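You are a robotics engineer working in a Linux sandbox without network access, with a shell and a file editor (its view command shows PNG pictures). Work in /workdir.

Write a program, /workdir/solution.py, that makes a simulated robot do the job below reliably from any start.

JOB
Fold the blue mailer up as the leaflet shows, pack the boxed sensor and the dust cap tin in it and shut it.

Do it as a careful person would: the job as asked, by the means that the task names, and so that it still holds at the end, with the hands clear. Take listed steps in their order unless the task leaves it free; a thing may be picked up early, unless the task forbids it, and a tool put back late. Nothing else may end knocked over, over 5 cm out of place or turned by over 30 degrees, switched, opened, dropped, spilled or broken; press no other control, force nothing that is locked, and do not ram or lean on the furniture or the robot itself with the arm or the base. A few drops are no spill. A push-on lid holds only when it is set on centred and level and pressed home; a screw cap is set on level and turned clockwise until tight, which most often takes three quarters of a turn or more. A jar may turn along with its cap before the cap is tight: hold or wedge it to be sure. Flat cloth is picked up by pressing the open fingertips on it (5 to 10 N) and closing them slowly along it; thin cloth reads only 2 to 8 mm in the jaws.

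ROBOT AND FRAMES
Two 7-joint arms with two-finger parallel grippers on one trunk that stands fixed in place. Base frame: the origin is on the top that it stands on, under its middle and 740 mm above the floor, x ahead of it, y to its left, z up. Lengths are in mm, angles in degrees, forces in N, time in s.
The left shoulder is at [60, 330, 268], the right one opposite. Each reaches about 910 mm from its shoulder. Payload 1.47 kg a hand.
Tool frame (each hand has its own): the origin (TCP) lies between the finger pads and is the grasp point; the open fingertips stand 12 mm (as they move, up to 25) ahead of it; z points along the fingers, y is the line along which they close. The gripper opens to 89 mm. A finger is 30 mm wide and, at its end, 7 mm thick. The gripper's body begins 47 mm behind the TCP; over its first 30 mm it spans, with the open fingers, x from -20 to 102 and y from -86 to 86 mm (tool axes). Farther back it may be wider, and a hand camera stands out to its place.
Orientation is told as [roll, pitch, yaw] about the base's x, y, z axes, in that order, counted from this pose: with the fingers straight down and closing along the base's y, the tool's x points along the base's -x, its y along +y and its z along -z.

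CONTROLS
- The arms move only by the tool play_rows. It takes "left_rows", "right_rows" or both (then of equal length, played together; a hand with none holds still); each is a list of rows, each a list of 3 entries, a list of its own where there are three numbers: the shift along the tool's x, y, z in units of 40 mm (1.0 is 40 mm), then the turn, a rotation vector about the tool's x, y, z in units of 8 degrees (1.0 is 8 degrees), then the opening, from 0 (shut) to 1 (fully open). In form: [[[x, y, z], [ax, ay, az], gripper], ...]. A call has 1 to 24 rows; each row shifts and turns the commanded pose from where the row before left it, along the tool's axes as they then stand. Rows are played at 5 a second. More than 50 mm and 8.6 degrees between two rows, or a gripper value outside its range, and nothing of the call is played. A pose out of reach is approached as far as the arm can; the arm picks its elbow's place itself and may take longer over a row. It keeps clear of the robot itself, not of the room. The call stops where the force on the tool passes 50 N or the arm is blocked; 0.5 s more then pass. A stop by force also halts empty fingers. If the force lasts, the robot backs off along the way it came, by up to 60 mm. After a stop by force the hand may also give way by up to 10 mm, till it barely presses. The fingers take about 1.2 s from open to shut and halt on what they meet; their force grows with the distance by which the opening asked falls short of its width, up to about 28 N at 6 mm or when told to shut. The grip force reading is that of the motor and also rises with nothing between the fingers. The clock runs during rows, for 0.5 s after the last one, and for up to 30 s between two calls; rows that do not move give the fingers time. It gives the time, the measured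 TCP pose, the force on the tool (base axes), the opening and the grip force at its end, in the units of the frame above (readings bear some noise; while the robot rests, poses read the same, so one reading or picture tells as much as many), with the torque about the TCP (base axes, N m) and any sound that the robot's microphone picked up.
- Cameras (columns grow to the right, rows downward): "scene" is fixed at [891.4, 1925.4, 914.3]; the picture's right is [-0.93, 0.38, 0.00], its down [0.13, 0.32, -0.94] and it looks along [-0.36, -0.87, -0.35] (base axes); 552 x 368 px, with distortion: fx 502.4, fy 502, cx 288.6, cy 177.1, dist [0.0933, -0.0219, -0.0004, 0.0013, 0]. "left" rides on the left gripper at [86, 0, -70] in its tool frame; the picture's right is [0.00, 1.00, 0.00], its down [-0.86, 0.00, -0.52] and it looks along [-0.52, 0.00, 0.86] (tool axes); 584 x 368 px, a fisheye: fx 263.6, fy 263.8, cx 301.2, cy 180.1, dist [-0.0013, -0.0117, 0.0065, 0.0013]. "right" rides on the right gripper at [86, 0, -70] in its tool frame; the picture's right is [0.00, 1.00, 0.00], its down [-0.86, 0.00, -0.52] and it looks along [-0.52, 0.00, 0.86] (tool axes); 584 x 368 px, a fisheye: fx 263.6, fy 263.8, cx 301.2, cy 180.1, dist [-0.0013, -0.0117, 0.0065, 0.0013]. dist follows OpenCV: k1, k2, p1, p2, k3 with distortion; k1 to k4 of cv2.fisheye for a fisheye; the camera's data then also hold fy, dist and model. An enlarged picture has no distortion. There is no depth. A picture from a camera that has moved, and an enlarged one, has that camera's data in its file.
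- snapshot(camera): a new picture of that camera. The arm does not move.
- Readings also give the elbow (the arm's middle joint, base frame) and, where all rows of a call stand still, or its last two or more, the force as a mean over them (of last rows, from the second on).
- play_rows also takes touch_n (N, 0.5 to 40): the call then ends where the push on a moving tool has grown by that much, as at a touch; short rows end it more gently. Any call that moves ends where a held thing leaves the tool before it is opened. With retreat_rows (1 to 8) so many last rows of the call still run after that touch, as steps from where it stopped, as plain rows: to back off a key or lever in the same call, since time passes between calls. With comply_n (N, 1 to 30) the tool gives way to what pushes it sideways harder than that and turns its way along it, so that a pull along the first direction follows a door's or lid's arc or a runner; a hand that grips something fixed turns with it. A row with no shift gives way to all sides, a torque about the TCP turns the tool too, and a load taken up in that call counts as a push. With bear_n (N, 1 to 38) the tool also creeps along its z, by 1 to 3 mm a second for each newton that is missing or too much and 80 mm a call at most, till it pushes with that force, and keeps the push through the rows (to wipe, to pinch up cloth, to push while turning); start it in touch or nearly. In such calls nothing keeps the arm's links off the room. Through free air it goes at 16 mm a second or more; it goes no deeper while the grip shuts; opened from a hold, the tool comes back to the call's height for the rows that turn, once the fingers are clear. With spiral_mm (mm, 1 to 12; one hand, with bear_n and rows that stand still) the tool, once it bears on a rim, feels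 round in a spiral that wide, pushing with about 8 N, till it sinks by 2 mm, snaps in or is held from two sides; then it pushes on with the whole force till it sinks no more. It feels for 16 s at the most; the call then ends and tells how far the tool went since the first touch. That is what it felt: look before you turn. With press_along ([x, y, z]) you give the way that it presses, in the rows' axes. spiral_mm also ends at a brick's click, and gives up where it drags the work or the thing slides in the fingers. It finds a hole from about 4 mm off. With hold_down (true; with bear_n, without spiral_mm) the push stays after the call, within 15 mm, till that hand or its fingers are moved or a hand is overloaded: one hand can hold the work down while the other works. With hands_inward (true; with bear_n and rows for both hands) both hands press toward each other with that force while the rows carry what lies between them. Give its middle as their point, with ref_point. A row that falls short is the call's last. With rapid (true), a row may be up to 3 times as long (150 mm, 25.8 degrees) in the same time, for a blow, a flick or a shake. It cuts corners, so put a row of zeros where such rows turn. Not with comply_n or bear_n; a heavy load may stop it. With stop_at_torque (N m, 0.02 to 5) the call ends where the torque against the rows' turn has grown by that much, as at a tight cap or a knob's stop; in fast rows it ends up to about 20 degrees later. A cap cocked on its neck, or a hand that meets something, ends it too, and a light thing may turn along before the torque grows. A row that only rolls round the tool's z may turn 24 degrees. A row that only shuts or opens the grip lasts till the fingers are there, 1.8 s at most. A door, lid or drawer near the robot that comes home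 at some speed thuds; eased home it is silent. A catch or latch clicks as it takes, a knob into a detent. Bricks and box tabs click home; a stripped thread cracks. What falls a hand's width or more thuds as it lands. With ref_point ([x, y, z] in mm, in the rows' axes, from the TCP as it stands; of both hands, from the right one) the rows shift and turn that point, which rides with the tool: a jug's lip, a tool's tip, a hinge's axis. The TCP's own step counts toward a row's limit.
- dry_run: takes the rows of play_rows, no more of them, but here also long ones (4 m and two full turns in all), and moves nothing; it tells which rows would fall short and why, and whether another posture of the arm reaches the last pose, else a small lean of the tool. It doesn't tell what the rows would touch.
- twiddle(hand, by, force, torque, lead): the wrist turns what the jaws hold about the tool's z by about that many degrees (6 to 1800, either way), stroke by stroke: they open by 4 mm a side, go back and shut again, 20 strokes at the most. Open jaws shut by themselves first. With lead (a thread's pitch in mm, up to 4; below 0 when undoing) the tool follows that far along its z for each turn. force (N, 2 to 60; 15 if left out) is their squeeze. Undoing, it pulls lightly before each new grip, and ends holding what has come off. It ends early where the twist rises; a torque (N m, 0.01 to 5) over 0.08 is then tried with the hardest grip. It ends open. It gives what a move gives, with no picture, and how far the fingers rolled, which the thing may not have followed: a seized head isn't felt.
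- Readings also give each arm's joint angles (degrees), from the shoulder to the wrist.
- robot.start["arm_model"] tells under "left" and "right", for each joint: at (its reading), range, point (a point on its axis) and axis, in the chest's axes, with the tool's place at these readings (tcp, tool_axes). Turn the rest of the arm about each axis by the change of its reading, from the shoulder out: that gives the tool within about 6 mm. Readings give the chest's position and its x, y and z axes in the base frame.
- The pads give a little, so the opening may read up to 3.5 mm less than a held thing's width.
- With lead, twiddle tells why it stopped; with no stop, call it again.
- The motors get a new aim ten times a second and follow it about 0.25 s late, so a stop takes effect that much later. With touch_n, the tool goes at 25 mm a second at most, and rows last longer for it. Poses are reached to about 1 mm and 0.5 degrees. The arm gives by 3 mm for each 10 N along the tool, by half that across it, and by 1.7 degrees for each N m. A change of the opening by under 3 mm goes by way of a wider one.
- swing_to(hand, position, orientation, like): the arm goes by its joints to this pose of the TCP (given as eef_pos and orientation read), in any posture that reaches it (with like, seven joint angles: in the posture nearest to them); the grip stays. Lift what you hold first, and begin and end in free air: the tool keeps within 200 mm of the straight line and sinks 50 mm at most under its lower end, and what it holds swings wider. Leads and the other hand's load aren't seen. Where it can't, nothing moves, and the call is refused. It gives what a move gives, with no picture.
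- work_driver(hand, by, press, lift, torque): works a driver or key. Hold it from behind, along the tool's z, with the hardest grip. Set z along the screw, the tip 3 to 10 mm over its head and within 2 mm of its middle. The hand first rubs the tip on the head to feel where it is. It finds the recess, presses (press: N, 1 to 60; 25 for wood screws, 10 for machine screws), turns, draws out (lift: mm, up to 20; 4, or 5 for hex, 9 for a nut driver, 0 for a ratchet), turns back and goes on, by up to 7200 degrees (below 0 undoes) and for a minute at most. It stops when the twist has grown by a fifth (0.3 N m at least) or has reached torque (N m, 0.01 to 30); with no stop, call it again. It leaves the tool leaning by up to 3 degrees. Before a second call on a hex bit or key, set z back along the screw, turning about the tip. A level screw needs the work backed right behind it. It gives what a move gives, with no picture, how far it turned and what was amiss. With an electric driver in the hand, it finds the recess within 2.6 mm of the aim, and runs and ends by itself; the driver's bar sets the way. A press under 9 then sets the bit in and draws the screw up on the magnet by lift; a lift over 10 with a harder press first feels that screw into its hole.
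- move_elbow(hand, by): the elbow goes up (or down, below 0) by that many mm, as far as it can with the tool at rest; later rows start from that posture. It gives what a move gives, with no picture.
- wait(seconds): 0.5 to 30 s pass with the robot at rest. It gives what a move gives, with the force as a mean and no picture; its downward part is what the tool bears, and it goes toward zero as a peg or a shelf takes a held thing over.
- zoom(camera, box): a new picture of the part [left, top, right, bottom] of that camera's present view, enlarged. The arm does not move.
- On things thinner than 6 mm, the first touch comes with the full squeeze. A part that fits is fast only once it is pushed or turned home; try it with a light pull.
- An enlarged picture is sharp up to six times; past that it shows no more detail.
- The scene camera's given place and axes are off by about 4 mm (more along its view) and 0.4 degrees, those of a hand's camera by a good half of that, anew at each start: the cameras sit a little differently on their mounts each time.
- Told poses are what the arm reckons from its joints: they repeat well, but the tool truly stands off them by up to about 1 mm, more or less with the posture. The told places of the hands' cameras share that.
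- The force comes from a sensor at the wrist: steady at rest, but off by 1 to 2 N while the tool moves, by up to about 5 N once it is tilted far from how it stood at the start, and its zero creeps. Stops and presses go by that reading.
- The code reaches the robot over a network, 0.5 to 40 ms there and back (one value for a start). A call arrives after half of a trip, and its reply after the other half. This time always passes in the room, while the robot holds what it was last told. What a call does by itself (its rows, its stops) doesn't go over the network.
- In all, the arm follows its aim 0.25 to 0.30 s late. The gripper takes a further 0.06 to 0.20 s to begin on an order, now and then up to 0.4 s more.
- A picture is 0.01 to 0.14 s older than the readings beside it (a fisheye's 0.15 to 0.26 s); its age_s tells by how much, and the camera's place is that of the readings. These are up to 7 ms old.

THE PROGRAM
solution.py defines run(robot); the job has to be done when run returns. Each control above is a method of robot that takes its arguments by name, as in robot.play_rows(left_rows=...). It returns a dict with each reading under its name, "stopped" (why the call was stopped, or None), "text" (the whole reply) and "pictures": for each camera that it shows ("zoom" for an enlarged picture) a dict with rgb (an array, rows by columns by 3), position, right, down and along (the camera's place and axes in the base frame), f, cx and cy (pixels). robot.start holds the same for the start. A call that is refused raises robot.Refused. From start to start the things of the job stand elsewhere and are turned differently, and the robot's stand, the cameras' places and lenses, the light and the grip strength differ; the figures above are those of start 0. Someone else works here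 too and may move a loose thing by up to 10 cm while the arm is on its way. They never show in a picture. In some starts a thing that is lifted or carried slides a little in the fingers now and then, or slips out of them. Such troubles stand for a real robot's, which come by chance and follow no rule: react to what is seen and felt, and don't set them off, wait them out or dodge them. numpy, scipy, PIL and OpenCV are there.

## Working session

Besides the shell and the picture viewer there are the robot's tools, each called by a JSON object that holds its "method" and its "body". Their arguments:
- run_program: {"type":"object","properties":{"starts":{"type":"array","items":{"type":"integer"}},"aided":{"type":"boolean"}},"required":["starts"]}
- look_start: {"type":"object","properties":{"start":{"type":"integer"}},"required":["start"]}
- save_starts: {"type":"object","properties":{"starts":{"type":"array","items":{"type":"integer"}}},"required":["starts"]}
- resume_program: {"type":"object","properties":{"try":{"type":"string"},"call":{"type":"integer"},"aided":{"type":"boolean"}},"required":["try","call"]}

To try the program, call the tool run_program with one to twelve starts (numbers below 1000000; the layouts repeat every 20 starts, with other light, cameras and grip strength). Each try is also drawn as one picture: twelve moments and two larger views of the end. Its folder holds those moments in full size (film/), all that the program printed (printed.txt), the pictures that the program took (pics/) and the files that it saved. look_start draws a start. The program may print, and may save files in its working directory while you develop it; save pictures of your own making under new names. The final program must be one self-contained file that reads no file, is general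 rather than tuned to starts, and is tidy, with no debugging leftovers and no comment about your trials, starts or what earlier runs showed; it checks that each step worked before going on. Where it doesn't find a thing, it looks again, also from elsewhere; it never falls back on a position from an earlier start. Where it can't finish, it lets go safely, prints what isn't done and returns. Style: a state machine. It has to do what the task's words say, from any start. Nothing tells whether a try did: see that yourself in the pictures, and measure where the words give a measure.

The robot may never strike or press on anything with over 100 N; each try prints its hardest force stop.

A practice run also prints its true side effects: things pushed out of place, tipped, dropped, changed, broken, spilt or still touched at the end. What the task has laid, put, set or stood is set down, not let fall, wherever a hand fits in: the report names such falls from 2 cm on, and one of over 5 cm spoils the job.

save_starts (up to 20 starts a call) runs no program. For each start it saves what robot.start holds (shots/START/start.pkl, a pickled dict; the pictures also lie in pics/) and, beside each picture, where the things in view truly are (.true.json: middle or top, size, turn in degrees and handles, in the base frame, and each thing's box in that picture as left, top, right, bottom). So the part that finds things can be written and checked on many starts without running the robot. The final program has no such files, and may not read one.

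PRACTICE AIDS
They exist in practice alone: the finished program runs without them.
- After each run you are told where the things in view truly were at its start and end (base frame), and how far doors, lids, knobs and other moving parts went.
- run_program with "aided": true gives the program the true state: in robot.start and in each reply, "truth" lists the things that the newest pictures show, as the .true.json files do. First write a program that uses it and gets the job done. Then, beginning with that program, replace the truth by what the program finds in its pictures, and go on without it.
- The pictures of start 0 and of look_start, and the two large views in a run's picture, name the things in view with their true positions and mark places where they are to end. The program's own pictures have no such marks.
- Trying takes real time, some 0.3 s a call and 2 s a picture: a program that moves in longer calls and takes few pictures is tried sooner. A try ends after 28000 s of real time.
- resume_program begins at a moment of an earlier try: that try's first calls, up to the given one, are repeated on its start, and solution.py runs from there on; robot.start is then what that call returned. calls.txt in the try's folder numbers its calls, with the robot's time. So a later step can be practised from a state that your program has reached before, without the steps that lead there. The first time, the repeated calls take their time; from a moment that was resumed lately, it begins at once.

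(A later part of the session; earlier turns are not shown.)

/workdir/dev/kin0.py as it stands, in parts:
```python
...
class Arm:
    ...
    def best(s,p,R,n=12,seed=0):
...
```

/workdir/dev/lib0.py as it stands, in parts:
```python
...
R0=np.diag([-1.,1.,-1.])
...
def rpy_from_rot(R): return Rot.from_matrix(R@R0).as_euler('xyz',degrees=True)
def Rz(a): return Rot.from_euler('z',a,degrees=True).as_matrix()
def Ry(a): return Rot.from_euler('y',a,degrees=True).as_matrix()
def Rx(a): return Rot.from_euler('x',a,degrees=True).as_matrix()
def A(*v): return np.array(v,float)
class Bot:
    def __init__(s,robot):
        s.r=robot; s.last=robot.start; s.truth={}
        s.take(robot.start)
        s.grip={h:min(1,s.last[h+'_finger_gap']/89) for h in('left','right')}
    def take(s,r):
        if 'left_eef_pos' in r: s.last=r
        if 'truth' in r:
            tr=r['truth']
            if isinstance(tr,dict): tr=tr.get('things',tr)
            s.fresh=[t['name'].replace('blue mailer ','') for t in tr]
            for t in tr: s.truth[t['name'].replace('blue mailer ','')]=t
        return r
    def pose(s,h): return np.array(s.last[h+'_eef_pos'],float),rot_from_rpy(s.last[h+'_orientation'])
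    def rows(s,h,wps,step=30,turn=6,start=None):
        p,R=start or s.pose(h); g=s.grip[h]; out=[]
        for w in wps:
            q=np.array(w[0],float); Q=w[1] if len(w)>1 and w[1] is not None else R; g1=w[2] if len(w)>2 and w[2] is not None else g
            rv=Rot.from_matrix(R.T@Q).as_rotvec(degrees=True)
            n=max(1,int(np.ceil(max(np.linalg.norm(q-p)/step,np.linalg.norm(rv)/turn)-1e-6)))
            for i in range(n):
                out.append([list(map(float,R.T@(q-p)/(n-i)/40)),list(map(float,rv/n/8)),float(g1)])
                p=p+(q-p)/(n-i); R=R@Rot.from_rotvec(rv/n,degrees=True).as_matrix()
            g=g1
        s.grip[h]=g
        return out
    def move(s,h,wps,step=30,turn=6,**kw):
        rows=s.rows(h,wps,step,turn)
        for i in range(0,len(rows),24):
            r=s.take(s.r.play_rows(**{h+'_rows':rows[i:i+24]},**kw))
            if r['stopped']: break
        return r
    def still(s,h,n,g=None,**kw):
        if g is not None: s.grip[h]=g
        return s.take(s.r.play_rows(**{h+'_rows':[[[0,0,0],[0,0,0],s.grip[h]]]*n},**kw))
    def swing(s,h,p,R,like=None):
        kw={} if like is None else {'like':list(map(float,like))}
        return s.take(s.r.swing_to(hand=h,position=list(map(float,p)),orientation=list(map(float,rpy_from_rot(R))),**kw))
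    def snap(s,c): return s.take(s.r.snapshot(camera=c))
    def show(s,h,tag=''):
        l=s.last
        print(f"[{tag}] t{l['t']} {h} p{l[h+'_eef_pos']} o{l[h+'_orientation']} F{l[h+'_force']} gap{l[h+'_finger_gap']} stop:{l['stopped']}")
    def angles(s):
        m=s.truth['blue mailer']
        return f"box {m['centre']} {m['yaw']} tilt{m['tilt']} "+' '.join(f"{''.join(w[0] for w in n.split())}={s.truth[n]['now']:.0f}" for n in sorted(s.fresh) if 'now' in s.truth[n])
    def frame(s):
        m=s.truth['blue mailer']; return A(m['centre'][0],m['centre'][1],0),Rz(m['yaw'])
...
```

{"method": "run_program", "body": {"starts": [6]}}

```text
start 6: the program ran to its end; ended at 26 s after 21 calls; force stops 0; side effects: none; picture: runs/005_start6/film.png
truly, at the start (base frame, mm): blue mailer middle [211.0, 130.0, 2.0], turned 90.0 degrees; boxed sensor middle [317.0, -60.0, 10.0], turned 67.0 degrees; blue mailer inside top [207.0, 130.0, 3.0], turned 90.0 degrees; dust cap tin middle [302.0, -199.0, 9.0], turned 39.0 degrees; blue mailer right front ear middle [293.0, 239.0, 2.0], turned to -0.0 degrees (shut 90.0, open 0.0); blue mailer front wall middle [295.0, 131.0, 2.0], turned to 0.0 degrees (shut 90.0, open 0.0); blue mailer right wall top middle [210.0, 283.0, 2.0], turned to 0.0 degrees (shut 90.0, open 0.0); blue mailer right outer wall middle [211.0, 249.0, 2.0], turned to -0.0 degrees (shut 90.0, open 0.0); blue mailer right inner wall middle [210.0, 317.0, 2.0], turned to 0.0 degrees (shut 90.0, open 0.0); blue mailer left inner wall middle [212.0, -56.0, 2.0], turned to 0.0 degrees (shut 90.0, open 0.0); blue mailer left front ear middle [295.0, 23.0, 2.0], turned to -0.0 degrees (shut 90.0, open 0.0); blue mailer left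 wall top middle [212.0, -22.0, 2.0], turned to 0.0 degrees (shut 90.0, open 0.0); blue mailer left outer wall middle [212.0, 11.0, 2.0], turned to -0.0 degrees (shut 90.0, open 0.0); blue mailer right back ear middle [128.0, 238.0, 2.0], turned to 0.0 degrees (shut 90.0, open 0.0); blue mailer back wall middle [127.0, 130.0, 2.0], turned to -0.0 degrees (shut 90.0, open 0.0); blue mailer left back ear middle [129.0, 21.0, 2.0], turned to 0.0 degrees (shut 90.0, open 0.0)
truly, at the end (base frame, mm): blue mailer middle [211.0, 130.0, 2.0], turned 90.0 degrees; boxed sensor middle [317.0, -60.0, 10.0], turned 67.0 degrees; blue mailer inside top [207.0, 130.0, 3.0], turned 90.0 degrees; dust cap tin middle [302.0, -199.0, 9.0], turned 39.0 degrees; blue mailer left front ear middle [295.0, 23.0, 2.0], turned to -0.0 degrees (shut 90.0, open 0.0); blue mailer left inner wall middle [212.0, -56.0, 2.0], turned to 0.0 degrees (shut 90.0, open 0.0); blue mailer left wall top middle [212.0, -22.0, 2.0], turned to 0.0 degrees (shut 90.0, open 0.0); blue mailer front wall middle [295.0, 131.0, 2.0], turned to 0.0 degrees (shut 90.0, open 0.0); blue mailer left outer wall middle [212.0, 11.0, 2.0], turned to -0.0 degrees (shut 90.0, open 0.0); blue mailer right front ear middle [293.0, 239.0, 2.0], turned to -0.0 degrees (shut 90.0, open 0.0); blue mailer left back ear middle [129.0, 21.0, 2.0], turned to 0.0 degrees (shut 90.0, open 0.0); blue mailer right outer wall middle [211.0, 249.0, 2.0], turned to -0.0 degrees (shut 90.0, open 0.0); blue mailer right wall top middle [210.0, 283.0, 2.0], turned to 0.0 degrees (shut 90.0, open 0.0); blue mailer back wall middle [127.0, 130.0, 2.0], turned to -0.0 degrees (shut 90.0, open 0.0); blue mailer right inner wall middle [210.0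, 317.0, 2.0], turned to 0.0 degrees (shut 90.0, open 0.0)
truly, parts that move: blue mailer right front ear turns from 90 (shut) to 0 (open) degrees: -0 at the start, -0 to -0 on the way, -0 at the end; blue mailer front wall turns from 90 (shut) to 0 (open) degrees: 0 at the start, 0 to 0 on the way, 0 at the end; blue mailer right wall top turns from 90 (shut) to 0 (open) degrees: 0 at the start, 0 to 0 on the way, 0 at the end; blue mailer right outer wall turns from 90 (shut) to 0 (open) degrees: -0 at the start, -0 to -0 on the way, -0 at the end; blue mailer right inner wall turns from 90 (shut) to 0 (open) degrees: 0 at the start, 0 to 0 on the way, 0 at the end; blue mailer left inner wall turns from 90 (shut) to 0 (open) degrees: 0 at the start, 0 to 0 on the way, 0 at the end; blue mailer left front ear turns from 90 (shut) to 0 (open) degrees: -0 at the start, -0 to -0 on the way, -0 at the end; blue mailer left wall top turns from 90 (shut) to 0 (open) degrees: 0 at the start, 0 to 0 on the way, 0 at the end
[  9.4 -24.6  -1.6 139.   63.   71.   72.3]
```

```bash
cd /workdir; ls runs/005_start6; cat > dev/gripview.py <<'EOF'
import pickle,numpy as np,cv2
out=pickle.load(open('runs/005_start6/grip.pkl','rb'))
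def rect(k,ax,lo,hi,zlo,zhi,S,off=0):
    (p,R),gap,c=out[k]
    u=np.arange(lo,hi,1/S); z=np.arange(zlo,zhi,1/S); U,Z=np.meshgrid(u,z)
    P=p+U[...,None]*R[:,ax]+Z[...,None]*R[:,2]
    o=R[:,1-ax]*np.sign((c['position']-p)@R[:,1-ax]); P=P+o*off
    d=P-c['position']; w=d@c['along']
    im=cv2.remap(c['rgb'],(c['f']*(d@c['right'])/w+c['cx']).astype('f'),(c['f']*(d@c['down'])/w+c['cy']).astype('f'),cv2.INTER_CUBIC)
    im=(255*(im/255.)**0.55).astype('u1')
    for a in range(int(np.ceil(lo/10))*10,hi,10):
        x=int((a-lo)*S); im[:,x]=im[:,x]*0.6+np.array([100,0,0])*(a%50==0)+np.array([0,0,100])*(a%50!=0)
        if a%50==0 or S>4: cv2.putText(im,str(a),(x+2,12),0,0.4,(255,255,0))
    for a in range(int(np.ceil(zlo/10))*10,zhi,10):
        y=int((a-zlo)*S); im[y]=im[y]*0.6+np.array([100,0,0])*(a%50==0)+np.array([0,0,100])*(a%50!=0)
        if a%50==0 or S>4: cv2.putText(im,str(a),(2,y-2),0,0.4,(255,255,0))
    cv2.putText(im,f'gap {gap}',(30,im.shape[0]-8),0,0.5,(0,255,0))
    return im
a=np.hstack([rect(0,0,-70,130,-200,35,2.6,0),rect(6,1,-100,100,-200,35,2.6,10),rect(10,1,-100,100,-200,35,2.6,10)])
b=np.hstack([rect(5,0,-40,40,-55,30,6.5,7),rect(9,1,-40,40,-55,30,6.5,15),rect(11,1,-40,40,-55,30,6.5,15)])
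w=min(a.shape[1],b.shape[1])
cv2.imwrite('pics/grip.png',np.vstack([a[:,:w],b[:,:w]])[...,::-1])
EOF
python3 dev/gripview.py
```

```text
calls.txt
film
film.png
grip.pkl
pics
printed.txt
solution.py
```

View /workdir/pics/grip.png

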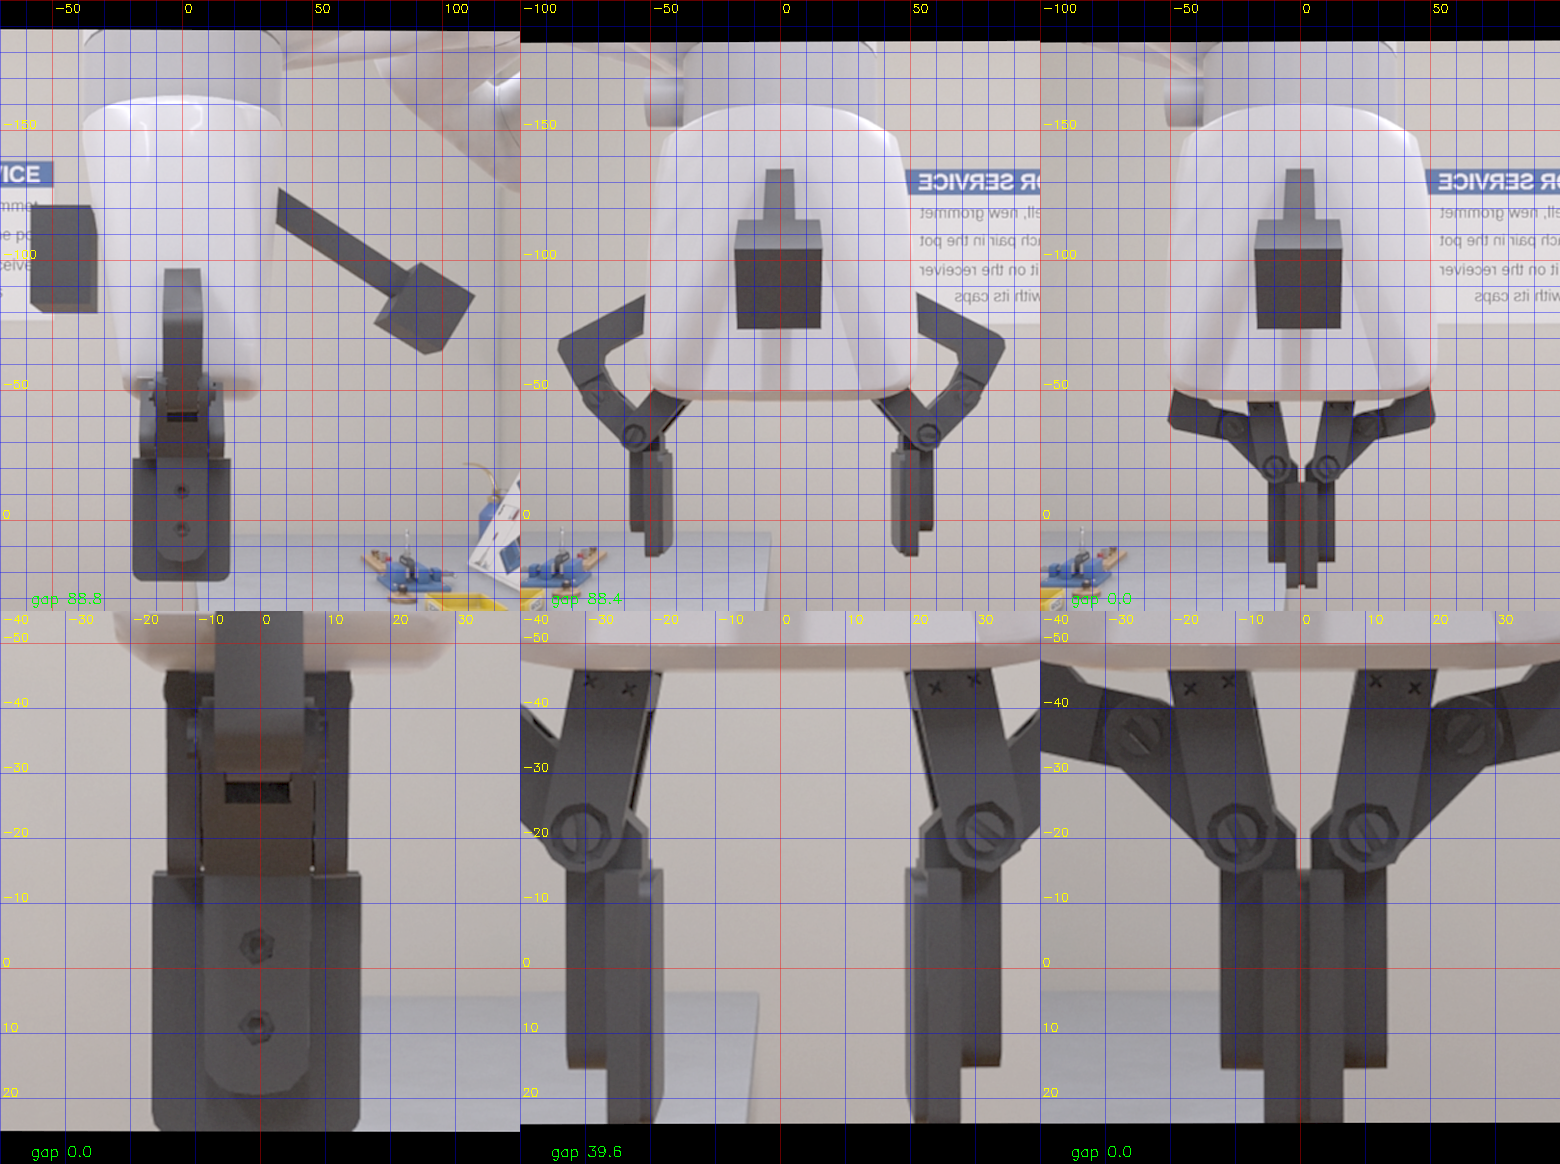

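```bash
cd /workdir; cat >> dev/lib0.py <<'EOF'
def unit(v): v=np.array(v,float); return v/np.linalg.norm(v)
def tool(z,x):
    z=unit(z); x=np.array(x,float); x=unit(x-z*(x@z)); return np.array([x,np.cross(z,x),z]).T
def sd(a): return np.sin(np.radians(a))
def cd(a): return np.cos(np.radians(a))
EOF
cat > dev/e3.py <<'EOF'
def run(robot):
    b=Bot(robot); arm={h:Arm(robot.start,h) for h in('left','right')}
    c,M=b.frame()
    W=lambda x,y,z:c+M@A(x,y,z)
    RL=M@tool((-sd(30),0,-cd(30)),(-1,0,0))
    RL=M@tool((-sd(30),0,-cd(30)),(0,-1,0))
    p=W(45,20,3)-RL[:,2]*25
    b.still('left',1,0)
    b.swing('left',p+A(0,0,100),RL,arm['left'].best(p,RL)); b.show('left','above')
    r=b.move('left',[(p+A(0,0,12),RL,0)]); b.show('left','near')
    r=b.move('left',[(p-A(0,0,10),RL,0)],step=5,touch_n=3); b.show('left','touch')
    r=b.move('left',[(b.pose('left')[0]-A(0,0,3),RL,0)],step=5); b.show('left','press')
    for i in range(3):
        b.still('left',3); b.show('left','still')
    RR=M@tool((0,0,-1),(-1,0,0))
    p=W(-45,-130,25)
    b.still('right',1,0)
    b.swing('right',p+A(0,0,100),RR,arm['right'].best(p,RR)); b.show('right','above')
    b.move('right',[(p+A(0,0,8),RR,0)]); b.show('right','near')
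    b.move('right',[(p-A(0,0,8),RR,0)],step=3,touch_n=2); b.show('right','touch')
    p=b.pose('right')[0]+A(0,0,0.5)
    b.move('right',[(p,RR)])
    b.move('right',[(p+M@A(0,20,0),RR)],step=2,touch_n=3); b.show('right','edge'); print(M.T@(b.pose('right')[0]-c))
    b.still('right',3); b.show('right','rest'); b.show('left')
    p=b.pose('right')[0]
    for a in (3,6,10,15,20,30,45,60,75,90):
        q=p+M@A(0,1+60*(1-cd(a)),60*sd(a)*0.8)
        b.move('right',[(q,RR)],step=3); b.still('right',2); b.show('right',a); b.snap('scene');print('   ',b.last['left_force'],b.angles())
    b.move('right',[(q+M@A(0,-60,0),RR)],step=8); b.snap('scene'); print(b.angles())
    robot.wait(seconds=10); b.snap('scene'); print(b.angles())
EOF
cat dev/lib0.py dev/kin0.py dev/e3.py > solution.py
```

```text
(no output)
```

{"method": "run_program", "body": {"starts": [6], "aided": true}}

```text
start 6: the program ran to its end; ended at 63 s after 49 calls; force stops 0; side effects: mailer is still touched; picture: runs/006_start6/film.png
truly, at the start (base frame, mm): blue mailer middle [211.0, 130.0, 2.0], turned 90.0 degrees; boxed sensor middle [317.0, -60.0, 10.0], turned 67.0 degrees; blue mailer inside top [207.0, 130.0, 3.0], turned 90.0 degrees; dust cap tin middle [302.0, -199.0, 9.0], turned 39.0 degrees; blue mailer right front ear middle [293.0, 239.0, 2.0], turned to -0.0 degrees (shut 90.0, open 0.0); blue mailer front wall middle [295.0, 131.0, 2.0], turned to 0.0 degrees (shut 90.0, open 0.0); blue mailer right wall top middle [210.0, 283.0, 2.0], turned to 0.0 degrees (shut 90.0, open 0.0); blue mailer right outer wall middle [211.0, 249.0, 2.0], turned to -0.0 degrees (shut 90.0, open 0.0); blue mailer right inner wall middle [210.0, 317.0, 2.0], turned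 to 0.0 degrees (shut 90.0, open 0.0); blue mailer left inner wall middle [212.0, -56.0, 2.0], turned to 0.0 degrees (shut 90.0, open 0.0); blue mailer left front ear middle [295.0, 23.0, 2.0], turned to -0.0 degrees (shut 90.0, open 0.0); blue mailer left wall top middle [212.0, -22.0, 2.0], turned to 0.0 degrees (shut 90.0, open 0.0); blue mailer left outer wall middle [212.0, 11.0, 2.0], turned to -0.0 degrees (shut 90.0, open 0.0); blue mailer right back ear middle [128.0, 238.0, 2.0], turned to 0.0 degrees (shut 90.0, open 0.0); blue mailer back wall middle [127.0, 130.0, 2.0], turned to -0.0 degrees (shut 90.0, open 0.0); blue mailer left back ear middle [129.0, 21.0, 2.0], turned to 0.0 degrees (shut 90.0, open 0.0)
truly, at the end (base frame, mm): blue mailer middle [210.0, 130.0, 2.0], turned 90.0 degrees; boxed sensor middle [317.0, -60.0, 10.0], turned 67.0 degrees; blue mailer inside top [206.0, 130.0, 3.0], turned 90.0 degrees; dust cap tin middle [302.0, -199.0, 9.0], turned 39.0 degrees; blue mailer right outer wall middle [210.0, 249.0, 2.0], turned to 0.0 degrees (shut 90.0, open 0.0); blue mailer right back ear middle [128.0, 239.0, 2.0], turned to 0.0 degrees (shut 90.0, open 0.0); blue mailer back wall middle [126.0, 131.0, 2.0], turned to 0.0 degrees (shut 90.0, open 0.0); blue mailer front wall middle [294.0, 130.0, 2.0], turned to 0.0 degrees (shut 90.0, open 0.0); blue mailer right wall top middle [211.0, 283.0, 2.0], turned to -0.0 degrees (shut 90.0, open 0.0); blue mailer left front ear middle [293.0, 22.0, 2.0], turned to 0.0 degrees (shut 90.0, open 0.0); blue mailer right front ear middle [293.0, 239.0, 2.0], turned to 0.0 degrees (shut 90.0, open 0.0); blue mailer right inner wall middle [211.0, 317.0, 2.0], turned to -0.0 degrees (shut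 90.0, open 0.0); blue mailer right lid wing middle [44.0, 230.0, 2.0], turned to 0.0 degrees (shut 90.0, open 0.0); blue mailer left outer wall middle [210.0, 11.0, 2.0], turned to 0.0 degrees (shut 90.0, open 0.0); blue mailer lid middle [44.0, 131.0, 2.0], turned to -0.0 degrees (shut 90.0, open 0.0); blue mailer left wall top middle [210.0, -22.0, 2.0], turned to -0.0 degrees (shut 90.0, open 0.0)
truly, parts that move: blue mailer right front ear turns from 90 (shut) to 0 (open) degrees: -0 at the start, -0 to -0 on the way, 0 at the end; blue mailer front wall turns from 90 (shut) to 0 (open) degrees: 0 at the start, 0 to 0 on the way, 0 at the end; blue mailer right wall top turns from 90 (shut) to 0 (open) degrees: 0 at the start, 0 to 0 on the way, -0 at the end; blue mailer right outer wall turns from 90 (shut) to 0 (open) degrees: -0 at the start, -0 to -0 on the way, 0 at the end; blue mailer right inner wall turns from 90 (shut) to 0 (open) degrees: 0 at the start, 0 to 0 on the way, -0 at the end; blue mailer left inner wall turns from 90 (shut) to 0 (open) degrees: 0 at the start, 0 to 0 on the way, 0 at the end; blue mailer left front ear turns from 90 (shut) to 0 (open) degrees: -0 at the start, -0 to -0 on the way, 0 at the end; blue mailer left wall top turns from 90 (shut) to 0 (open) degrees: 0 at the start, 0 to 0 on the way, -0 at the end
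28.5 left p[190.9, 187.4, 26.1] o[30.2, -0.2, -179.6] F[0.0, 0.0, 1.1] gap0.0 stop:None
[3] t30.2 right p[330.3, 85.6, 26.2] o[0.1, 0.0, 89.8] F[-0.1, 0.0, 0.0] gap0.0 stop:None
    [-0.1, -0.1, 1.1] box [210.0, 130.0, 2.0] 90.0 tilt0 bw=0 fw=-0 lfe=0 low=0 lwt=-0 l=0 rbe=0 rfe=0 riw=-0 rlw=0 row=0 rwt=-0
[6] t31.9 right p[331.0, 84.6, 28.7] o[0.1, 0.0, 90.3] F[0.1, 0.0, -0.2] gap0.0 stop:None
    [-0.2, 0.1, 1.2] box [210.0, 130.0, 2.0] 90.0 tilt0 bw=0 fw=-0 lfe=0 low=0 lwt=-0 l=0 rbe=0 rfe=0 riw=-0 rlw=0 row=0 rwt=-0
[10] t33.8 right p[330.4, 85.7, 32.1] o[-0.3, -0.2, 89.8] F[0.1, -0.1, 0.0] gap0.0 stop:None
    [0.0, 0.0, 1.1] box [210.0, 130.0, 2.0] 90.0 tilt0 bw=0 fw=-0 lfe=0 low=0 lwt=-0 l=0 rbe=0 rfe=0 riw=-0 rlw=0 row=0 rwt=-0
[15] t35.7 right p[329.6, 85.1, 36.7] o[0.1, 0.0, 89.8] F[-0.1, 0.1, -0.2] gap0.0 stop:None
    [0.0, 0.1, 1.1] box [210.0, 130.0, 2.0] 90.0 tilt0 bw=0 fw=-0 lfe=0 low=0 lwt=-0 l=0 rbe=0 rfe=0 riw=-0 rlw=0 row=0 rwt=-0
[20] t37.7 right p[327.9, 85.4, 39.7] o[0.1, 0.0, 90.3] F[0.0, 0.0, 0.0] gap0.0 stop:None
    [-0.1, -0.2, 1.1] box [210.0, 130.0, 2.0] 90.0 tilt0 bw=0 fw=-0 lfe=0 low=0 lwt=-0 l=0 rbe=0 rfe=0 riw=-0 rlw=0 row=0 rwt=-0
[30] t40.0 right p[322.6, 85.5, 47.7] o[0.1, 0.0, 90.3] F[-0.2, 0.1, -0.2] gap0.0 stop:None
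    [-0.2, 0.1, 1.1] box [210.0, 130.0, 2.0] 90.0 tilt0 bw=0 fw=-0 lfe=0 low=0 lwt=-0 l=0 rbe=0 rfe=0 riw=-0 rlw=0 row=0 rwt=-0
[45] t42.5 right p[313.9, 85.6, 57.6] o[-0.1, 0.2, 90.0] F[-0.1, 0.2, 0.1] gap0.0 stop:None
    [-0.2, 0.1, 1.0] box [210.0, 130.0, 2.0] 90.0 tilt0 bw=0 fw=-0 lfe=0 low=0 lwt=-0 l=-0 rbe=0 rfe=0 riw=-0 rlw=0 row=0 rwt=-0
[60] t45.0 right p[301.1, 84.9, 65.1] o[-0.1, 0.2, 90.0] F[0.0, 0.0, -0.2] gap0.0 stop:None
    [-0.2, 0.1, 1.0] box [210.0, 130.0, 2.0] 90.0 tilt0 bw=0 fw=-0 lfe=0 low=0 lwt=-0 l=-0 rbe=0 rfe=0 riw=-0 rlw=0 row=0 rwt=-0
[75] t47.8 right p[287.0, 86.1, 69.8] o[0.0, -0.1, 89.8] F[0.0, -0.2, -0.2] gap0.0 stop:None
    [-0.2, 0.1, 1.2] box [210.0, 130.0, 2.0] 90.0 tilt0 bw=0 fw=-0 lfe=0 low=0 lwt=-0 l=-0 rbe=0 rfe=0 riw=-0 rlw=0 row=0 rwt=-0
[90] t50.5 right p[270.8, 85.6, 71.9] o[0.0, -0.1, 89.8] F[0.3, 0.2, 0.0] gap0.0 stop:None
    [-0.2, 0.1, 1.1] box [210.0, 130.0, 2.0] 90.0 tilt0 bw=0 fw=0 lfe=0 low=0 lwt=-0 l=-0 rbe=0 rfe=0 riw=-0 rlw=0 row=0 rwt=-0
box [210.0, 130.0, 2.0] 90.0 tilt0 bw=0 fw=0 lfe=0 low=0 lwt=-0 l=-0 rbe=0 rfe=0 riw=-0 rlw=0 row=0 rwt=-0
box [210.0, 130.0, 2.0] 90.0 tilt0 bw=0 fw=0 lfe=0 low=0 lwt=-0 l=-0 rbe=0 rfe=0 riw=-0 rlw=0 row=0 rwt=-0
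```

```bash
cd /workdir; head -24 runs/006_start6/printed.txt | cut -c1-250
```

```text
[above] t6.1 left p[191.1, 187.0, 124.8] o[30.3, 0.1, -180.0] F[-0.3, 0.3, -0.1] gap0.0 stop:None
[near] t7.8 left p[190.4, 189.5, 36.2] o[29.5, -0.1, 179.8] F[-0.2, 0.1, 0.3] gap0.0 stop:None
[touch] t9.2 left p[190.9, 187.5, 26.2] o[29.9, 0.2, 179.9] F[-0.1, 0.3, 1.8] gap0.0 stop:stopped in row 4 (left hand): the force on the tool changed by as much as was asked; the commanded pose now lies on the row's line, as far along as the tool got
[press] t9.9 left p[191.1, 187.5, 25.1] o[30.3, -0.2, -179.6] F[-1.5, 1.3, 9.7] gap0.0 stop:None
[still] t11.1 left p[191.1, 187.5, 25.1] o[30.3, -0.2, -179.6] F[-1.6, 1.5, 9.6] gap0.0 stop:None
[still] t12.2 left p[191.1, 187.5, 25.1] o[30.3, -0.2, -179.6] F[-1.5, 1.4, 9.6] gap0.0 stop:None
[still] t13.4 left p[191.1, 187.5, 25.1] o[30.3, -0.2, -179.6] F[-1.5, 1.5, 9.6] gap0.0 stop:None
[above] t21.5 right p[340.9, 85.3, 125.4] o[0.2, -0.1, 90.1] F[0.0, -0.1, 0.1] gap0.0 stop:None
[near] t22.9 right p[341.4, 84.0, 32.7] o[-0.2, -0.1, 90.1] F[0.1, 0.0, 0.2] gap0.0 stop:None
[touch] t24.4 right p[340.9, 85.1, 23.5] o[-0.1, 0.1, 90.0] F[-0.1, 0.1, 0.2] gap0.0 stop:stopped in row 5 (right hand): the force on the tool changed by as much as was asked; the commanded pose now lies on the row's line, as far along as the tool go
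[edge] t27.3 right p[330.6, 86.0, 25.1] o[-0.1, 0.0, 90.2] F[-1.4, 0.4, 3.0] gap0.0 stop:stopped in row 8 (right hand): the force on the tool changed by as much as was asked; the commanded pose now lies on the row's line, as far along as the tool got
[ -44.  -119.6   25.1]
[rest] t28.5 right p[332.2, 85.3, 23.7] o[0.1, 0.0, 89.8] F[-0.1, 0.1, -0.1] gap0.0 stop:None
[] t28.5 left p[190.9, 187.4, 26.1] o[30.2, -0.2, -179.6] F[0.0, 0.0, 1.1] gap0.0 stop:None
[3] t30.2 right p[330.3, 85.6, 26.2] o[0.1, 0.0, 89.8] F[-0.1, 0.0, 0.0] gap0.0 stop:None
    [-0.1, -0.1, 1.1] box [210.0, 130.0, 2.0] 90.0 tilt0 bw=0 fw=-0 lfe=0 low=0 lwt=-0 l=0 rbe=0 rfe=0 riw=-0 rlw=0 row=0 rwt=-0
[6] t31.9 right p[331.0, 84.6, 28.7] o[0.1, 0.0, 90.3] F[0.1, 0.0, -0.2] gap0.0 stop:None
    [-0.2, 0.1, 1.2] box [210.0, 130.0, 2.0] 90.0 tilt0 bw=0 fw=-0 lfe=0 low=0 lwt=-0 l=0 rbe=0 rfe=0 riw=-0 rlw=0 row=0 rwt=-0
[10] t33.8 right p[330.4, 85.7, 32.1] o[-0.3, -0.2, 89.8] F[0.1, -0.1, 0.0] gap0.0 stop:None
    [0.0, 0.0, 1.1] box [210.0, 130.0, 2.0] 90.0 tilt0 bw=0 fw=-0 lfe=0 low=0 lwt=-0 l=0 rbe=0 rfe=0 riw=-0 rlw=0 row=0 rwt=-0
[15] t35.7 right p[329.6, 85.1, 36.7] o[0.1, 0.0, 89.8] F[-0.1, 0.1, -0.2] gap0.0 stop:None
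    [0.0, 0.1, 1.1] box [210.0, 130.0, 2.0] 90.0 tilt0 bw=0 fw=-0 lfe=0 low=0 lwt=-0 l=0 rbe=0 rfe=0 riw=-0 rlw=0 row=0 rwt=-0
[20] t37.7 right p[327.9, 85.4, 39.7] o[0.1, 0.0, 90.3] F[0.0, 0.0, 0.0] gap0.0 stop:None
    [-0.1, -0.2, 1.1] box [210.0, 130.0, 2.0] 90.0 tilt0 bw=0 fw=-0 lfe=0 low=0 lwt=-0 l=0 rbe=0 rfe=0 riw=-0 rlw=0 row=0 rwt=-0
```

```bash
cd /workdir; python3 - <<'EOF'
s=open('dev/lib0.py').read()
s=s.replace("""        s.grip={h:min""","""        s.cmd={h:s.pose(h) for h in('left','right')}
        s.grip={h:min""")
s=s.replace("p,R=start or s.pose(h); g=s.grip[h]","p,R=start or s.cmd[h]; g=s.grip[h]")
s=s.replace("""        s.grip[h]=g
        return out""","""        s.grip[h]=g; s.cmd[h]=(p,R)
        return out""")
s=s.replace("""            if r['stopped']: break
        return r""","""            if r['stopped']: break
        if r['stopped'] or 'bear_n' in kw or 'out of reach' in r['text']:
            if 'out of reach' in r['text']: print('OUT OF REACH',h)
            s.cmd[h]=s.pose(h)
        return r""")
s=s.replace("""        return s.take(s.r.play_rows(**{h+'_rows':[[[0,0,0],[0,0,0],s.grip[h]]]*n},**kw))""","""        r=s.take(s.r.play_rows(**{h+'_rows':[[[0,0,0],[0,0,0],s.grip[h]]]*n},**kw))
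        if r['stopped'] or 'bear_n' in kw: s.cmd[h]=s.pose(h)
        return r""")
s=s.replace("""        return s.take(s.r.swing_to(hand=h,position=list(map(float,p)),orientation=list(map(float,rpy_from_rot(R))),**kw))""","""        r=s.take(s.r.swing_to(hand=h,position=list(map(float,p)),orientation=list(map(float,rpy_from_rot(R))),**kw))
        s.cmd[h]=(np.array(p,float),R)
        return r""")
s=s.replace("""print(f"[{tag}] t{l['t']} {h} p{l[h+'_eef_pos']} o{l[h+'_orientation']} F{l[h+'_force']} gap{l[h+'_finger_gap']} stop:{l['stopped']}")""",
"""print(f"[{tag}] t{l['t']} {h} p{l[h+'_eef_pos']} e{s.pose(h)[0]-s.cmd[h][0]} F{l[h+'_force']} gap{l[h+'_finger_gap']} {(l['stopped'] or '')[:60]}")""")
s+='''
def tipz(gap):
    a=np.arccos(np.clip((gap/2-9.0)/55.0,-1,1))
    return 55.0*np.sin(a)-29.7
'''
open('dev/lib0.py','w').write(s)
EOF
cat > dev/e4.py <<'EOF'
def run(robot):
    b=Bot(robot); arm={h:Arm(robot.start,h) for h in('left','right')}
    c,M=b.frame()
    W=lambda x,y,z:c+M@A(x,y,z)
    RL=M@tool((-sd(30),0,-cd(30)),(0,-1,0))
    p=W(45,20,3)-RL[:,2]*25
    b.still('left',1,0)
    b.swing('left',p+A(0,0,100),RL,arm['left'].best(p,RL)); b.show('left','above')
    r=b.move('left',[(p+A(0,0,8),RL,0)]); b.show('left','near')
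    r=b.still('left',8,bear_n=20,hold_down=True,press_along=list(RL.T@A(0,0,-1))); b.show('left','hold'); print([l for l in r['text'].split('\n') if not l.startswith(('left_','right_','chest'))])
    RR=M@tool((0,sd(6),-cd(6)),(-1,0,0))
    n=RR[:,1]*np.sign(RR[:,1]@M[:,1])
    off=-n*44.4+RR[:,2]*tipz(88.8)
    p=W(-45,-122,0.6)-off
    b.swing('right',p+A(0,0,100),RR,arm['right'].best(p,RR)); b.show('right','above'); b.show('left')
    b.move('right',[(p+A(0,0,8),RR)]); b.show('right','near')
    for k in (4,2,1,0.5,0): b.move('right',[(p+A(0,0,k),RR)]); b.show('right',k)
    p=p+A(0,0,0.5)
    for k in (4,6,7,8,9,10,11): b.move('right',[(p+M@A(0,k,0),RR)]); b.show('right',k)
    b.show('left')
    p=p+M@A(0,11,0)
    for a in (3,6,10,15,20,30,45,60,75,90):
        q=p+M@A(0,60*(1-cd(a)),60*sd(a)*0.8)
        b.move('right',[(q,RR)],step=3); b.still('right',2); b.show('right',a); b.snap('scene');print('   ',b.last['left_force'],b.angles())
    b.move('right',[(q+M@A(0,-50,0),RR)],step=8); b.snap('scene'); print(b.angles())
    robot.wait(seconds=10); b.snap('scene'); print(b.angles())
EOF
cat dev/lib0.py dev/kin0.py dev/e4.py > solution.py
```

```text
(no output)
```

{"method": "run_program", "body": {"starts": [6], "aided": true}}

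```text
start 6: the program ran to its end; ended at 61 s after 52 calls; force stops 0; side effects: mailer is still touched; picture: runs/007_start6/film.png
truly, at the start (base frame, mm): blue mailer middle [211.0, 130.0, 2.0], turned 90.0 degrees; boxed sensor middle [317.0, -60.0, 10.0], turned 67.0 degrees; blue mailer inside top [207.0, 130.0, 3.0], turned 90.0 degrees; dust cap tin middle [302.0, -199.0, 9.0], turned 39.0 degrees; blue mailer right front ear middle [293.0, 239.0, 2.0], turned to -0.0 degrees (shut 90.0, open 0.0); blue mailer front wall middle [295.0, 131.0, 2.0], turned to 0.0 degrees (shut 90.0, open 0.0); blue mailer right wall top middle [210.0, 283.0, 2.0], turned to 0.0 degrees (shut 90.0, open 0.0); blue mailer right outer wall middle [211.0, 249.0, 2.0], turned to -0.0 degrees (shut 90.0, open 0.0); blue mailer right inner wall middle [210.0, 317.0, 2.0], turned to 0.0 degrees (shut 90.0, open 0.0); blue mailer left inner wall middle [212.0, -56.0, 2.0], turned to 0.0 degrees (shut 90.0, open 0.0); blue mailer left front ear middle [295.0, 23.0, 2.0], turned to -0.0 degrees (shut 90.0, open 0.0); blue mailer left wall top middle [212.0, -22.0, 2.0], turned to 0.0 degrees (shut 90.0, open 0.0); blue mailer left outer wall middle [212.0, 11.0, 2.0], turned to -0.0 degrees (shut 90.0, open 0.0); blue mailer right back ear middle [128.0, 238.0, 2.0], turned to 0.0 degrees (shut 90.0, open 0.0); blue mailer back wall middle [127.0, 130.0, 2.0], turned to -0.0 degrees (shut 90.0, open 0.0); blue mailer left back ear middle [129.0, 21.0, 2.0], turned to 0.0 degrees (shut 90.0, open 0.0)
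truly, at the end (base frame, mm): blue mailer middle [212.0, 130.0, 2.0], turned 90.0 degrees; boxed sensor middle [317.0, -60.0, 10.0], turned 67.0 degrees; blue mailer inside top [208.0, 130.0, 3.0], turned 90.0 degrees; dust cap tin middle [302.0, -199.0, 9.0], turned 39.0 degrees; blue mailer right outer wall middle [211.0, 249.0, 2.0], turned to 0.0 degrees (shut 90.0, open 0.0); blue mailer front wall middle [295.0, 131.0, 2.0], turned to 0.0 degrees (shut 90.0, open 0.0); blue mailer right back ear middle [129.0, 238.0, 2.0], turned to 0.0 degrees (shut 90.0, open 0.0); blue mailer back wall middle [128.0, 130.0, 2.0], turned to 0.0 degrees (shut 90.0, open 0.0); blue mailer left front ear middle [295.0, 22.0, 2.0], turned to -0.0 degrees (shut 90.0, open 0.0); blue mailer right wall top middle [211.0, 283.0, 2.0], turned to -0.0 degrees (shut 90.0, open 0.0); blue mailer left outer wall middle [212.0, 11.0, 2.0], turned to 0.0 degrees (shut 90.0, open 0.0); blue mailer right front ear middle [294.0, 239.0, 2.0], turned to 0.0 degrees (shut 90.0, open 0.0); blue mailer right inner wall middle [211.0, 316.0, 2.0], turned to -0.0 degrees (shut 90.0, open 0.0); blue mailer left wall top middle [212.0, -23.0, 2.0], turned to -0.0 degrees (shut 90.0, open 0.0); blue mailer right lid wing middle [44.0, 229.0, 2.0], turned to 0.0 degrees (shut 90.0, open 0.0); blue mailer lid middle [45.0, 129.0, 2.0], turned to -0.0 degrees (shut 90.0, open 0.0)
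truly, parts that move: blue mailer right front ear turns from 90 (shut) to 0 (open) degrees: -0 at the start, -0 to -0 on the way, 0 at the end; blue mailer front wall turns from 90 (shut) to 0 (open) degrees: 0 at the start, 0 to 0 on the way, 0 at the end; blue mailer right wall top turns from 90 (shut) to 0 (open) degrees: 0 at the start, 0 to 0 on the way, -0 at the end; blue mailer right outer wall turns from 90 (shut) to 0 (open) degrees: -0 at the start, -0 to -0 on the way, 0 at the end; blue mailer right inner wall turns from 90 (shut) to 0 (open) degrees: 0 at the start, 0 to 0 on the way, -0 at the end; blue mailer left inner wall turns from 90 (shut) to 0 (open) degrees: 0 at the start, 0 to 0 on the way, -0 at the end; blue mailer left front ear turns from 90 (shut) to 0 (open) degrees: -0 at the start, -0 to -0 on the way, -0 at the end; blue mailer left wall top turns from 90 (shut) to 0 (open) degrees: 0 at the start, 0 to 0 on the way, -0 at the end
p[280.0, 85.3, 18.8] e[0.9 0.3 0.7] F[1.4, -0.1, 2.7] gap88.8 
[] t26.6 left p[191.2, 187.2, 24.5] e[0.3 0.  0. ] F[-3.8, 0.3, 20.6] gap0.0 
[3] t28.4 right p[279.4, 85.0, 20.4] e[ 0.3  0.  -0.2] F[-0.1, -0.2, 0.0] gap88.8 
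    [-3.7, 0.3, 20.6] box [211.0, 130.0, 2.0] 90.0 tilt0 bw=0 fw=0 lfe=-0 liw=-0 low=0 lwt=-0 rbe=0 rfe=0 riw=-0 rlw=0 row=0 rwt=-0
[6] t30.1 right p[279.4, 84.6, 23.1] e[ 0.6 -0.4  0. ] F[-0.1, 0.0, -0.1] gap88.8 
    [-3.6, 0.5, 20.5] box [211.0, 130.0, 2.0] 90.0 tilt0 bw=0 fw=0 lfe=-0 liw=-0 low=0 lwt=-0 rbe=0 rfe=0 riw=-0 rlw=0 row=0 rwt=-0
[10] t32.0 right p[277.9, 85.1, 26.1] e[-0.3  0.1 -0.3] F[0.0, 0.0, -0.2] gap88.8 
    [-3.6, 0.5, 20.5] box [211.0, 130.0, 2.0] 90.0 tilt0 bw=0 fw=0 lfe=-0 liw=-0 low=0 lwt=-0 rbe=0 rfe=0 riw=-0 rlw=0 row=0 rwt=-0
[15] t34.0 right p[277.1, 84.6, 30.6] e[ 0.  -0.4  0.1] F[-0.2, -0.1, -0.1] gap88.8 
    [-3.5, 0.3, 20.5] box [211.0, 130.0, 2.0] 90.0 tilt0 bw=0 fw=0 lfe=-0 liw=-0 low=0 lwt=-0 rbe=0 rfe=0 riw=-0 rlw=0 row=0 rwt=-0
[20] t35.9 right p[275.3, 84.9, 33.8] e[-0.2 -0.1 -0.7] F[0.1, 0.0, -0.1] gap88.8 
    [-3.5, 0.4, 20.4] box [212.0, 130.0, 2.0] 90.0 tilt0 bw=0 fw=0 lfe=-0 liw=-0 low=0 lwt=-0 rbe=0 rfe=0 riw=-0 rlw=0 row=0 rwt=-0
[30] t38.0 right p[271.3, 85.2, 42.0] e[ 0.2  0.2 -0.1] F[0.1, -0.1, 0.0] gap88.8 
    [-3.4, 0.3, 20.4] box [212.0, 130.0, 2.0] 90.0 tilt0 bw=0 fw=0 lfe=-0 low=0 lwt=-0 l=-0 rbe=0 rfe=0 riw=-0 rlw=0 row=0 rwt=-0
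[45] t40.5 right p[261.8, 84.7, 51.6] e[ 0.2 -0.3 -0.4] F[-0.1, 0.0, 0.0] gap88.8 
    [-3.3, 0.3, 20.3] box [212.0, 130.0, 2.0] 90.0 tilt0 bw=0 fw=0 lbe=0 lfe=-0 low=0 lwt=-0 rbe=0 rfe=0 riw=-0 rlw=0 row=0 rwt=-0
[60] t43.0 right p[249.4, 85.3, 60.5] e[0.3 0.3 0.9] F[-0.1, -0.1, -0.1] gap88.8 
    [-3.5, 0.4, 20.5] box [212.0, 130.0, 2.0] 90.0 tilt0 bw=0 fw=0 lbe=0 lfe=-0 low=0 lwt=-0 rbe=0 rfe=0 riw=-0 rlw=0 row=0 rwt=-0
[75] t45.8 right p[235.1, 85.1, 64.7] e[0.4 0.1 0.3] F[0.0, -0.2, 0.0] gap88.8 
    [-4.1, 0.5, 20.9] box [212.0, 130.0, 2.0] 90.0 tilt0 bw=0 fw=0 lbe=0 lfe=-0 low=0 lwt=-0 rbe=0 rfe=0 riw=-0 rlw=0 row=0 rwt=-0
[90] t48.5 right p[219.5, 84.8, 66.5] e[ 0.4 -0.2  0.4] F[-0.1, -0.2, 0.1] gap88.8 
    [-3.9, 0.4, 20.9] box [212.0, 130.0, 2.0] 90.0 tilt0 bw=0 fw=0 lbe=0 lfe=-0 low=0 lwt=-0 rbe=0 rfe=0 riw=-0 rlw=0 row=0 rwt=-0
box [212.0, 130.0, 2.0] 90.0 tilt0 bw=0 fw=0 lfe=-0 low=0 lwt=-0 l=-0 rbe=0 rfe=0 riw=-0 rlw=0 row=0 rwt=-0
box [212.0, 130.0, 2.0] 90.0 tilt0 bw=0 fw=0 lfe=-0 low=0 lwt=-0 l=-0 rbe=0 rfe=0 riw=-0 rlw=0 row=0 rwt=-0
```

```bash
cd /workdir; head -24 $(ls -d runs/* | tail -1)/printed.txt | cut -c1-400
```

```text
[above] t6.0 left p[190.6, 187.5, 124.7] e[-0.4  0.   0. ] F[0.0, 0.4, 0.4] gap0.0 
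[near] t7.9 left p[190.6, 187.4, 32.6] e[-0.4 -0.1 -0.1] F[0.0, 0.0, 0.2] gap0.0 
[hold] t10.0 left p[190.9, 187.2, 24.5] e[0. 0. 0.] F[-4.3, 2.5, 21.7] gap0.0 
['t: 10.0', "left joints allow a turn about the tool's z of: [10.0, -110.0]"]
[above] t16.2 right p[290.3, 84.6, 117.3] e[ 0.2 -0.4 -0.3] F[-0.1, -0.5, -0.2] gap88.8 
[] t16.2 left p[191.1, 187.2, 24.5] e[0.2 0.  0. ] F[-4.4, 2.4, 21.3] gap0.0 
[near] t17.6 right p[289.8, 84.6, 25.0] e[-0.3 -0.4 -0.6] F[0.3, -0.2, 0.4] gap88.8 
[4] t18.3 right p[290.4, 84.6, 21.7] e[ 0.3 -0.4  0.1] F[0.0, -0.4, 0.2] gap88.8 
[2] t19.1 right p[290.3, 84.9, 19.6] e[ 0.2 -0.1  0. ] F[-0.1, -0.2, 0.0] gap88.8 
[1] t19.8 right p[290.3, 84.8, 18.1] e[ 0.2 -0.2 -0.5] F[-0.1, -0.3, 0.1] gap88.8 
[0.5] t20.6 right p[290.2, 84.8, 17.3] e[ 0.1 -0.2 -0.8] F[0.1, 0.1, 0.2] gap88.8 
[0] t21.3 right p[290.3, 85.0, 17.5] e[ 0.2  0.  -0.1] F[0.1, 0.0, 0.2] gap88.8 
[4] t22.1 right p[285.6, 85.0, 17.9] e[-0.5  0.  -0.2] F[0.0, 0.0, 0.0] gap88.8 
[6] t22.8 right p[284.2, 85.3, 17.6] e[ 0.1  0.3 -0.5] F[0.0, -0.1, 0.1] gap88.8 
[7] t23.6 right p[283.5, 84.9, 17.8] e[ 0.4 -0.1 -0.3] F[0.0, -0.2, 0.1] gap88.8 
[8] t24.3 right p[282.3, 85.4, 18.4] e[0.2 0.4 0.3] F[0.4, -0.2, 0.7] gap88.8 
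[9] t25.1 right p[281.5, 85.0, 18.9] e[0.4 0.  0.8] F[0.3, 0.3, 1.1] gap88.8 
[10] t25.8 right p[281.1, 85.2, 18.9] e[1.  0.2 0.8] F[1.3, -0.7, 2.7] gap88.8 
[11] t26.6 right p[280.0, 85.3, 18.8] e[0.9 0.3 0.7] F[1.4, -0.1, 2.7] gap88.8 
[] t26.6 left p[191.2, 187.2, 24.5] e[0.3 0.  0. ] F[-3.8, 0.3, 20.6] gap0.0 
[3] t28.4 right p[279.4, 85.0, 20.4] e[ 0.3  0.  -0.2] F[-0.1, -0.2, 0.0] gap88.8 
    [-3.7, 0.3, 20.6] box [211.0, 130.0, 2.0] 90.0 tilt0 bw=0 fw=0 lfe=-0 liw=-0 low=0 lwt=-0 rbe=0 rfe=0 riw=-0 rlw=0 row=0 rwt=-0
[6] t30.1 right p[279.4, 84.6, 23.1] e[ 0.6 -0.4  0. ] F[-0.1, 0.0, -0.1] gap88.8 
    [-3.6, 0.5, 20.5] box [211.0, 130.0, 2.0] 90.0 tilt0 bw=0 fw=0 lfe=-0 liw=-0 low=0 lwt=-0 rbe=0 rfe=0 riw=-0 rlw=0 row=0 rwt=-0
```

```bash
cd /workdir; cat >> dev/lib0.py <<'EOF'
import builtins
_log=open('log.txt','w')
def print(*a): builtins.print(*a,file=_log,flush=True)
EOF
cat > dev/log.sh <<'EOF'
#!/bin/bash
cd /workdir; d=$(ls -d runs/* | tail -${1:-1} | head -1); echo $d; cat $d/log.txt | cut -c1-260
EOF
chmod +x dev/log.sh
cat > dev/e5.py <<'EOF'
def run(robot):
    b=Bot(robot); arm={h:Arm(robot.start,h) for h in('left','right')}
    h='right'
    def touch(R,z):
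        p=A(370,-300,z)
        b.move(h,[(A(370,-300,max(z+12,b.cmd[h][0][2])),None)]); b.move(h,[(p+A(0,0,12),R)]); b.move(h,[(p+A(0,0,3),R)])
        b.still(h,8,bear_n=3,press_along=list(R.T@A(0,0,-1)))
        q,Q=b.pose(h); F=b.last[h+'_force']
        b.move(h,[(q+A(0,0,15),R)])
        return q[2],Q.T@A(0,0,-1),F
    b.swing(h,A(370,-300,100),Rz(180)@R0,arm[h].best(A(370,-300,100),Rz(180)@R0))
    for g in (0,1):
        b.still(h,3,g)
        for ax,ts in (('x',(0,5,10,20,35,50)),('y',(5,10,20,35,50))):
            for t in ts:
                R=Rz(180)@R0@(Rx(t) if ax=='x' else Ry(t))
                d=R.T@A(0,0,-1)
                est=max(d@A(x,y,24.7 if g==0 else 12.3) for x in(-16,16) for y in ((-7,7) if g==0 else (-51,51)))
                z,d,F=touch(R,est+2)
                print(g,ax,t,round(z,2),d.round(3).tolist(),round(est,1),F)
EOF
cat dev/lib0.py dev/kin0.py dev/e5.py > solution.py
```

```text
(no output)
```

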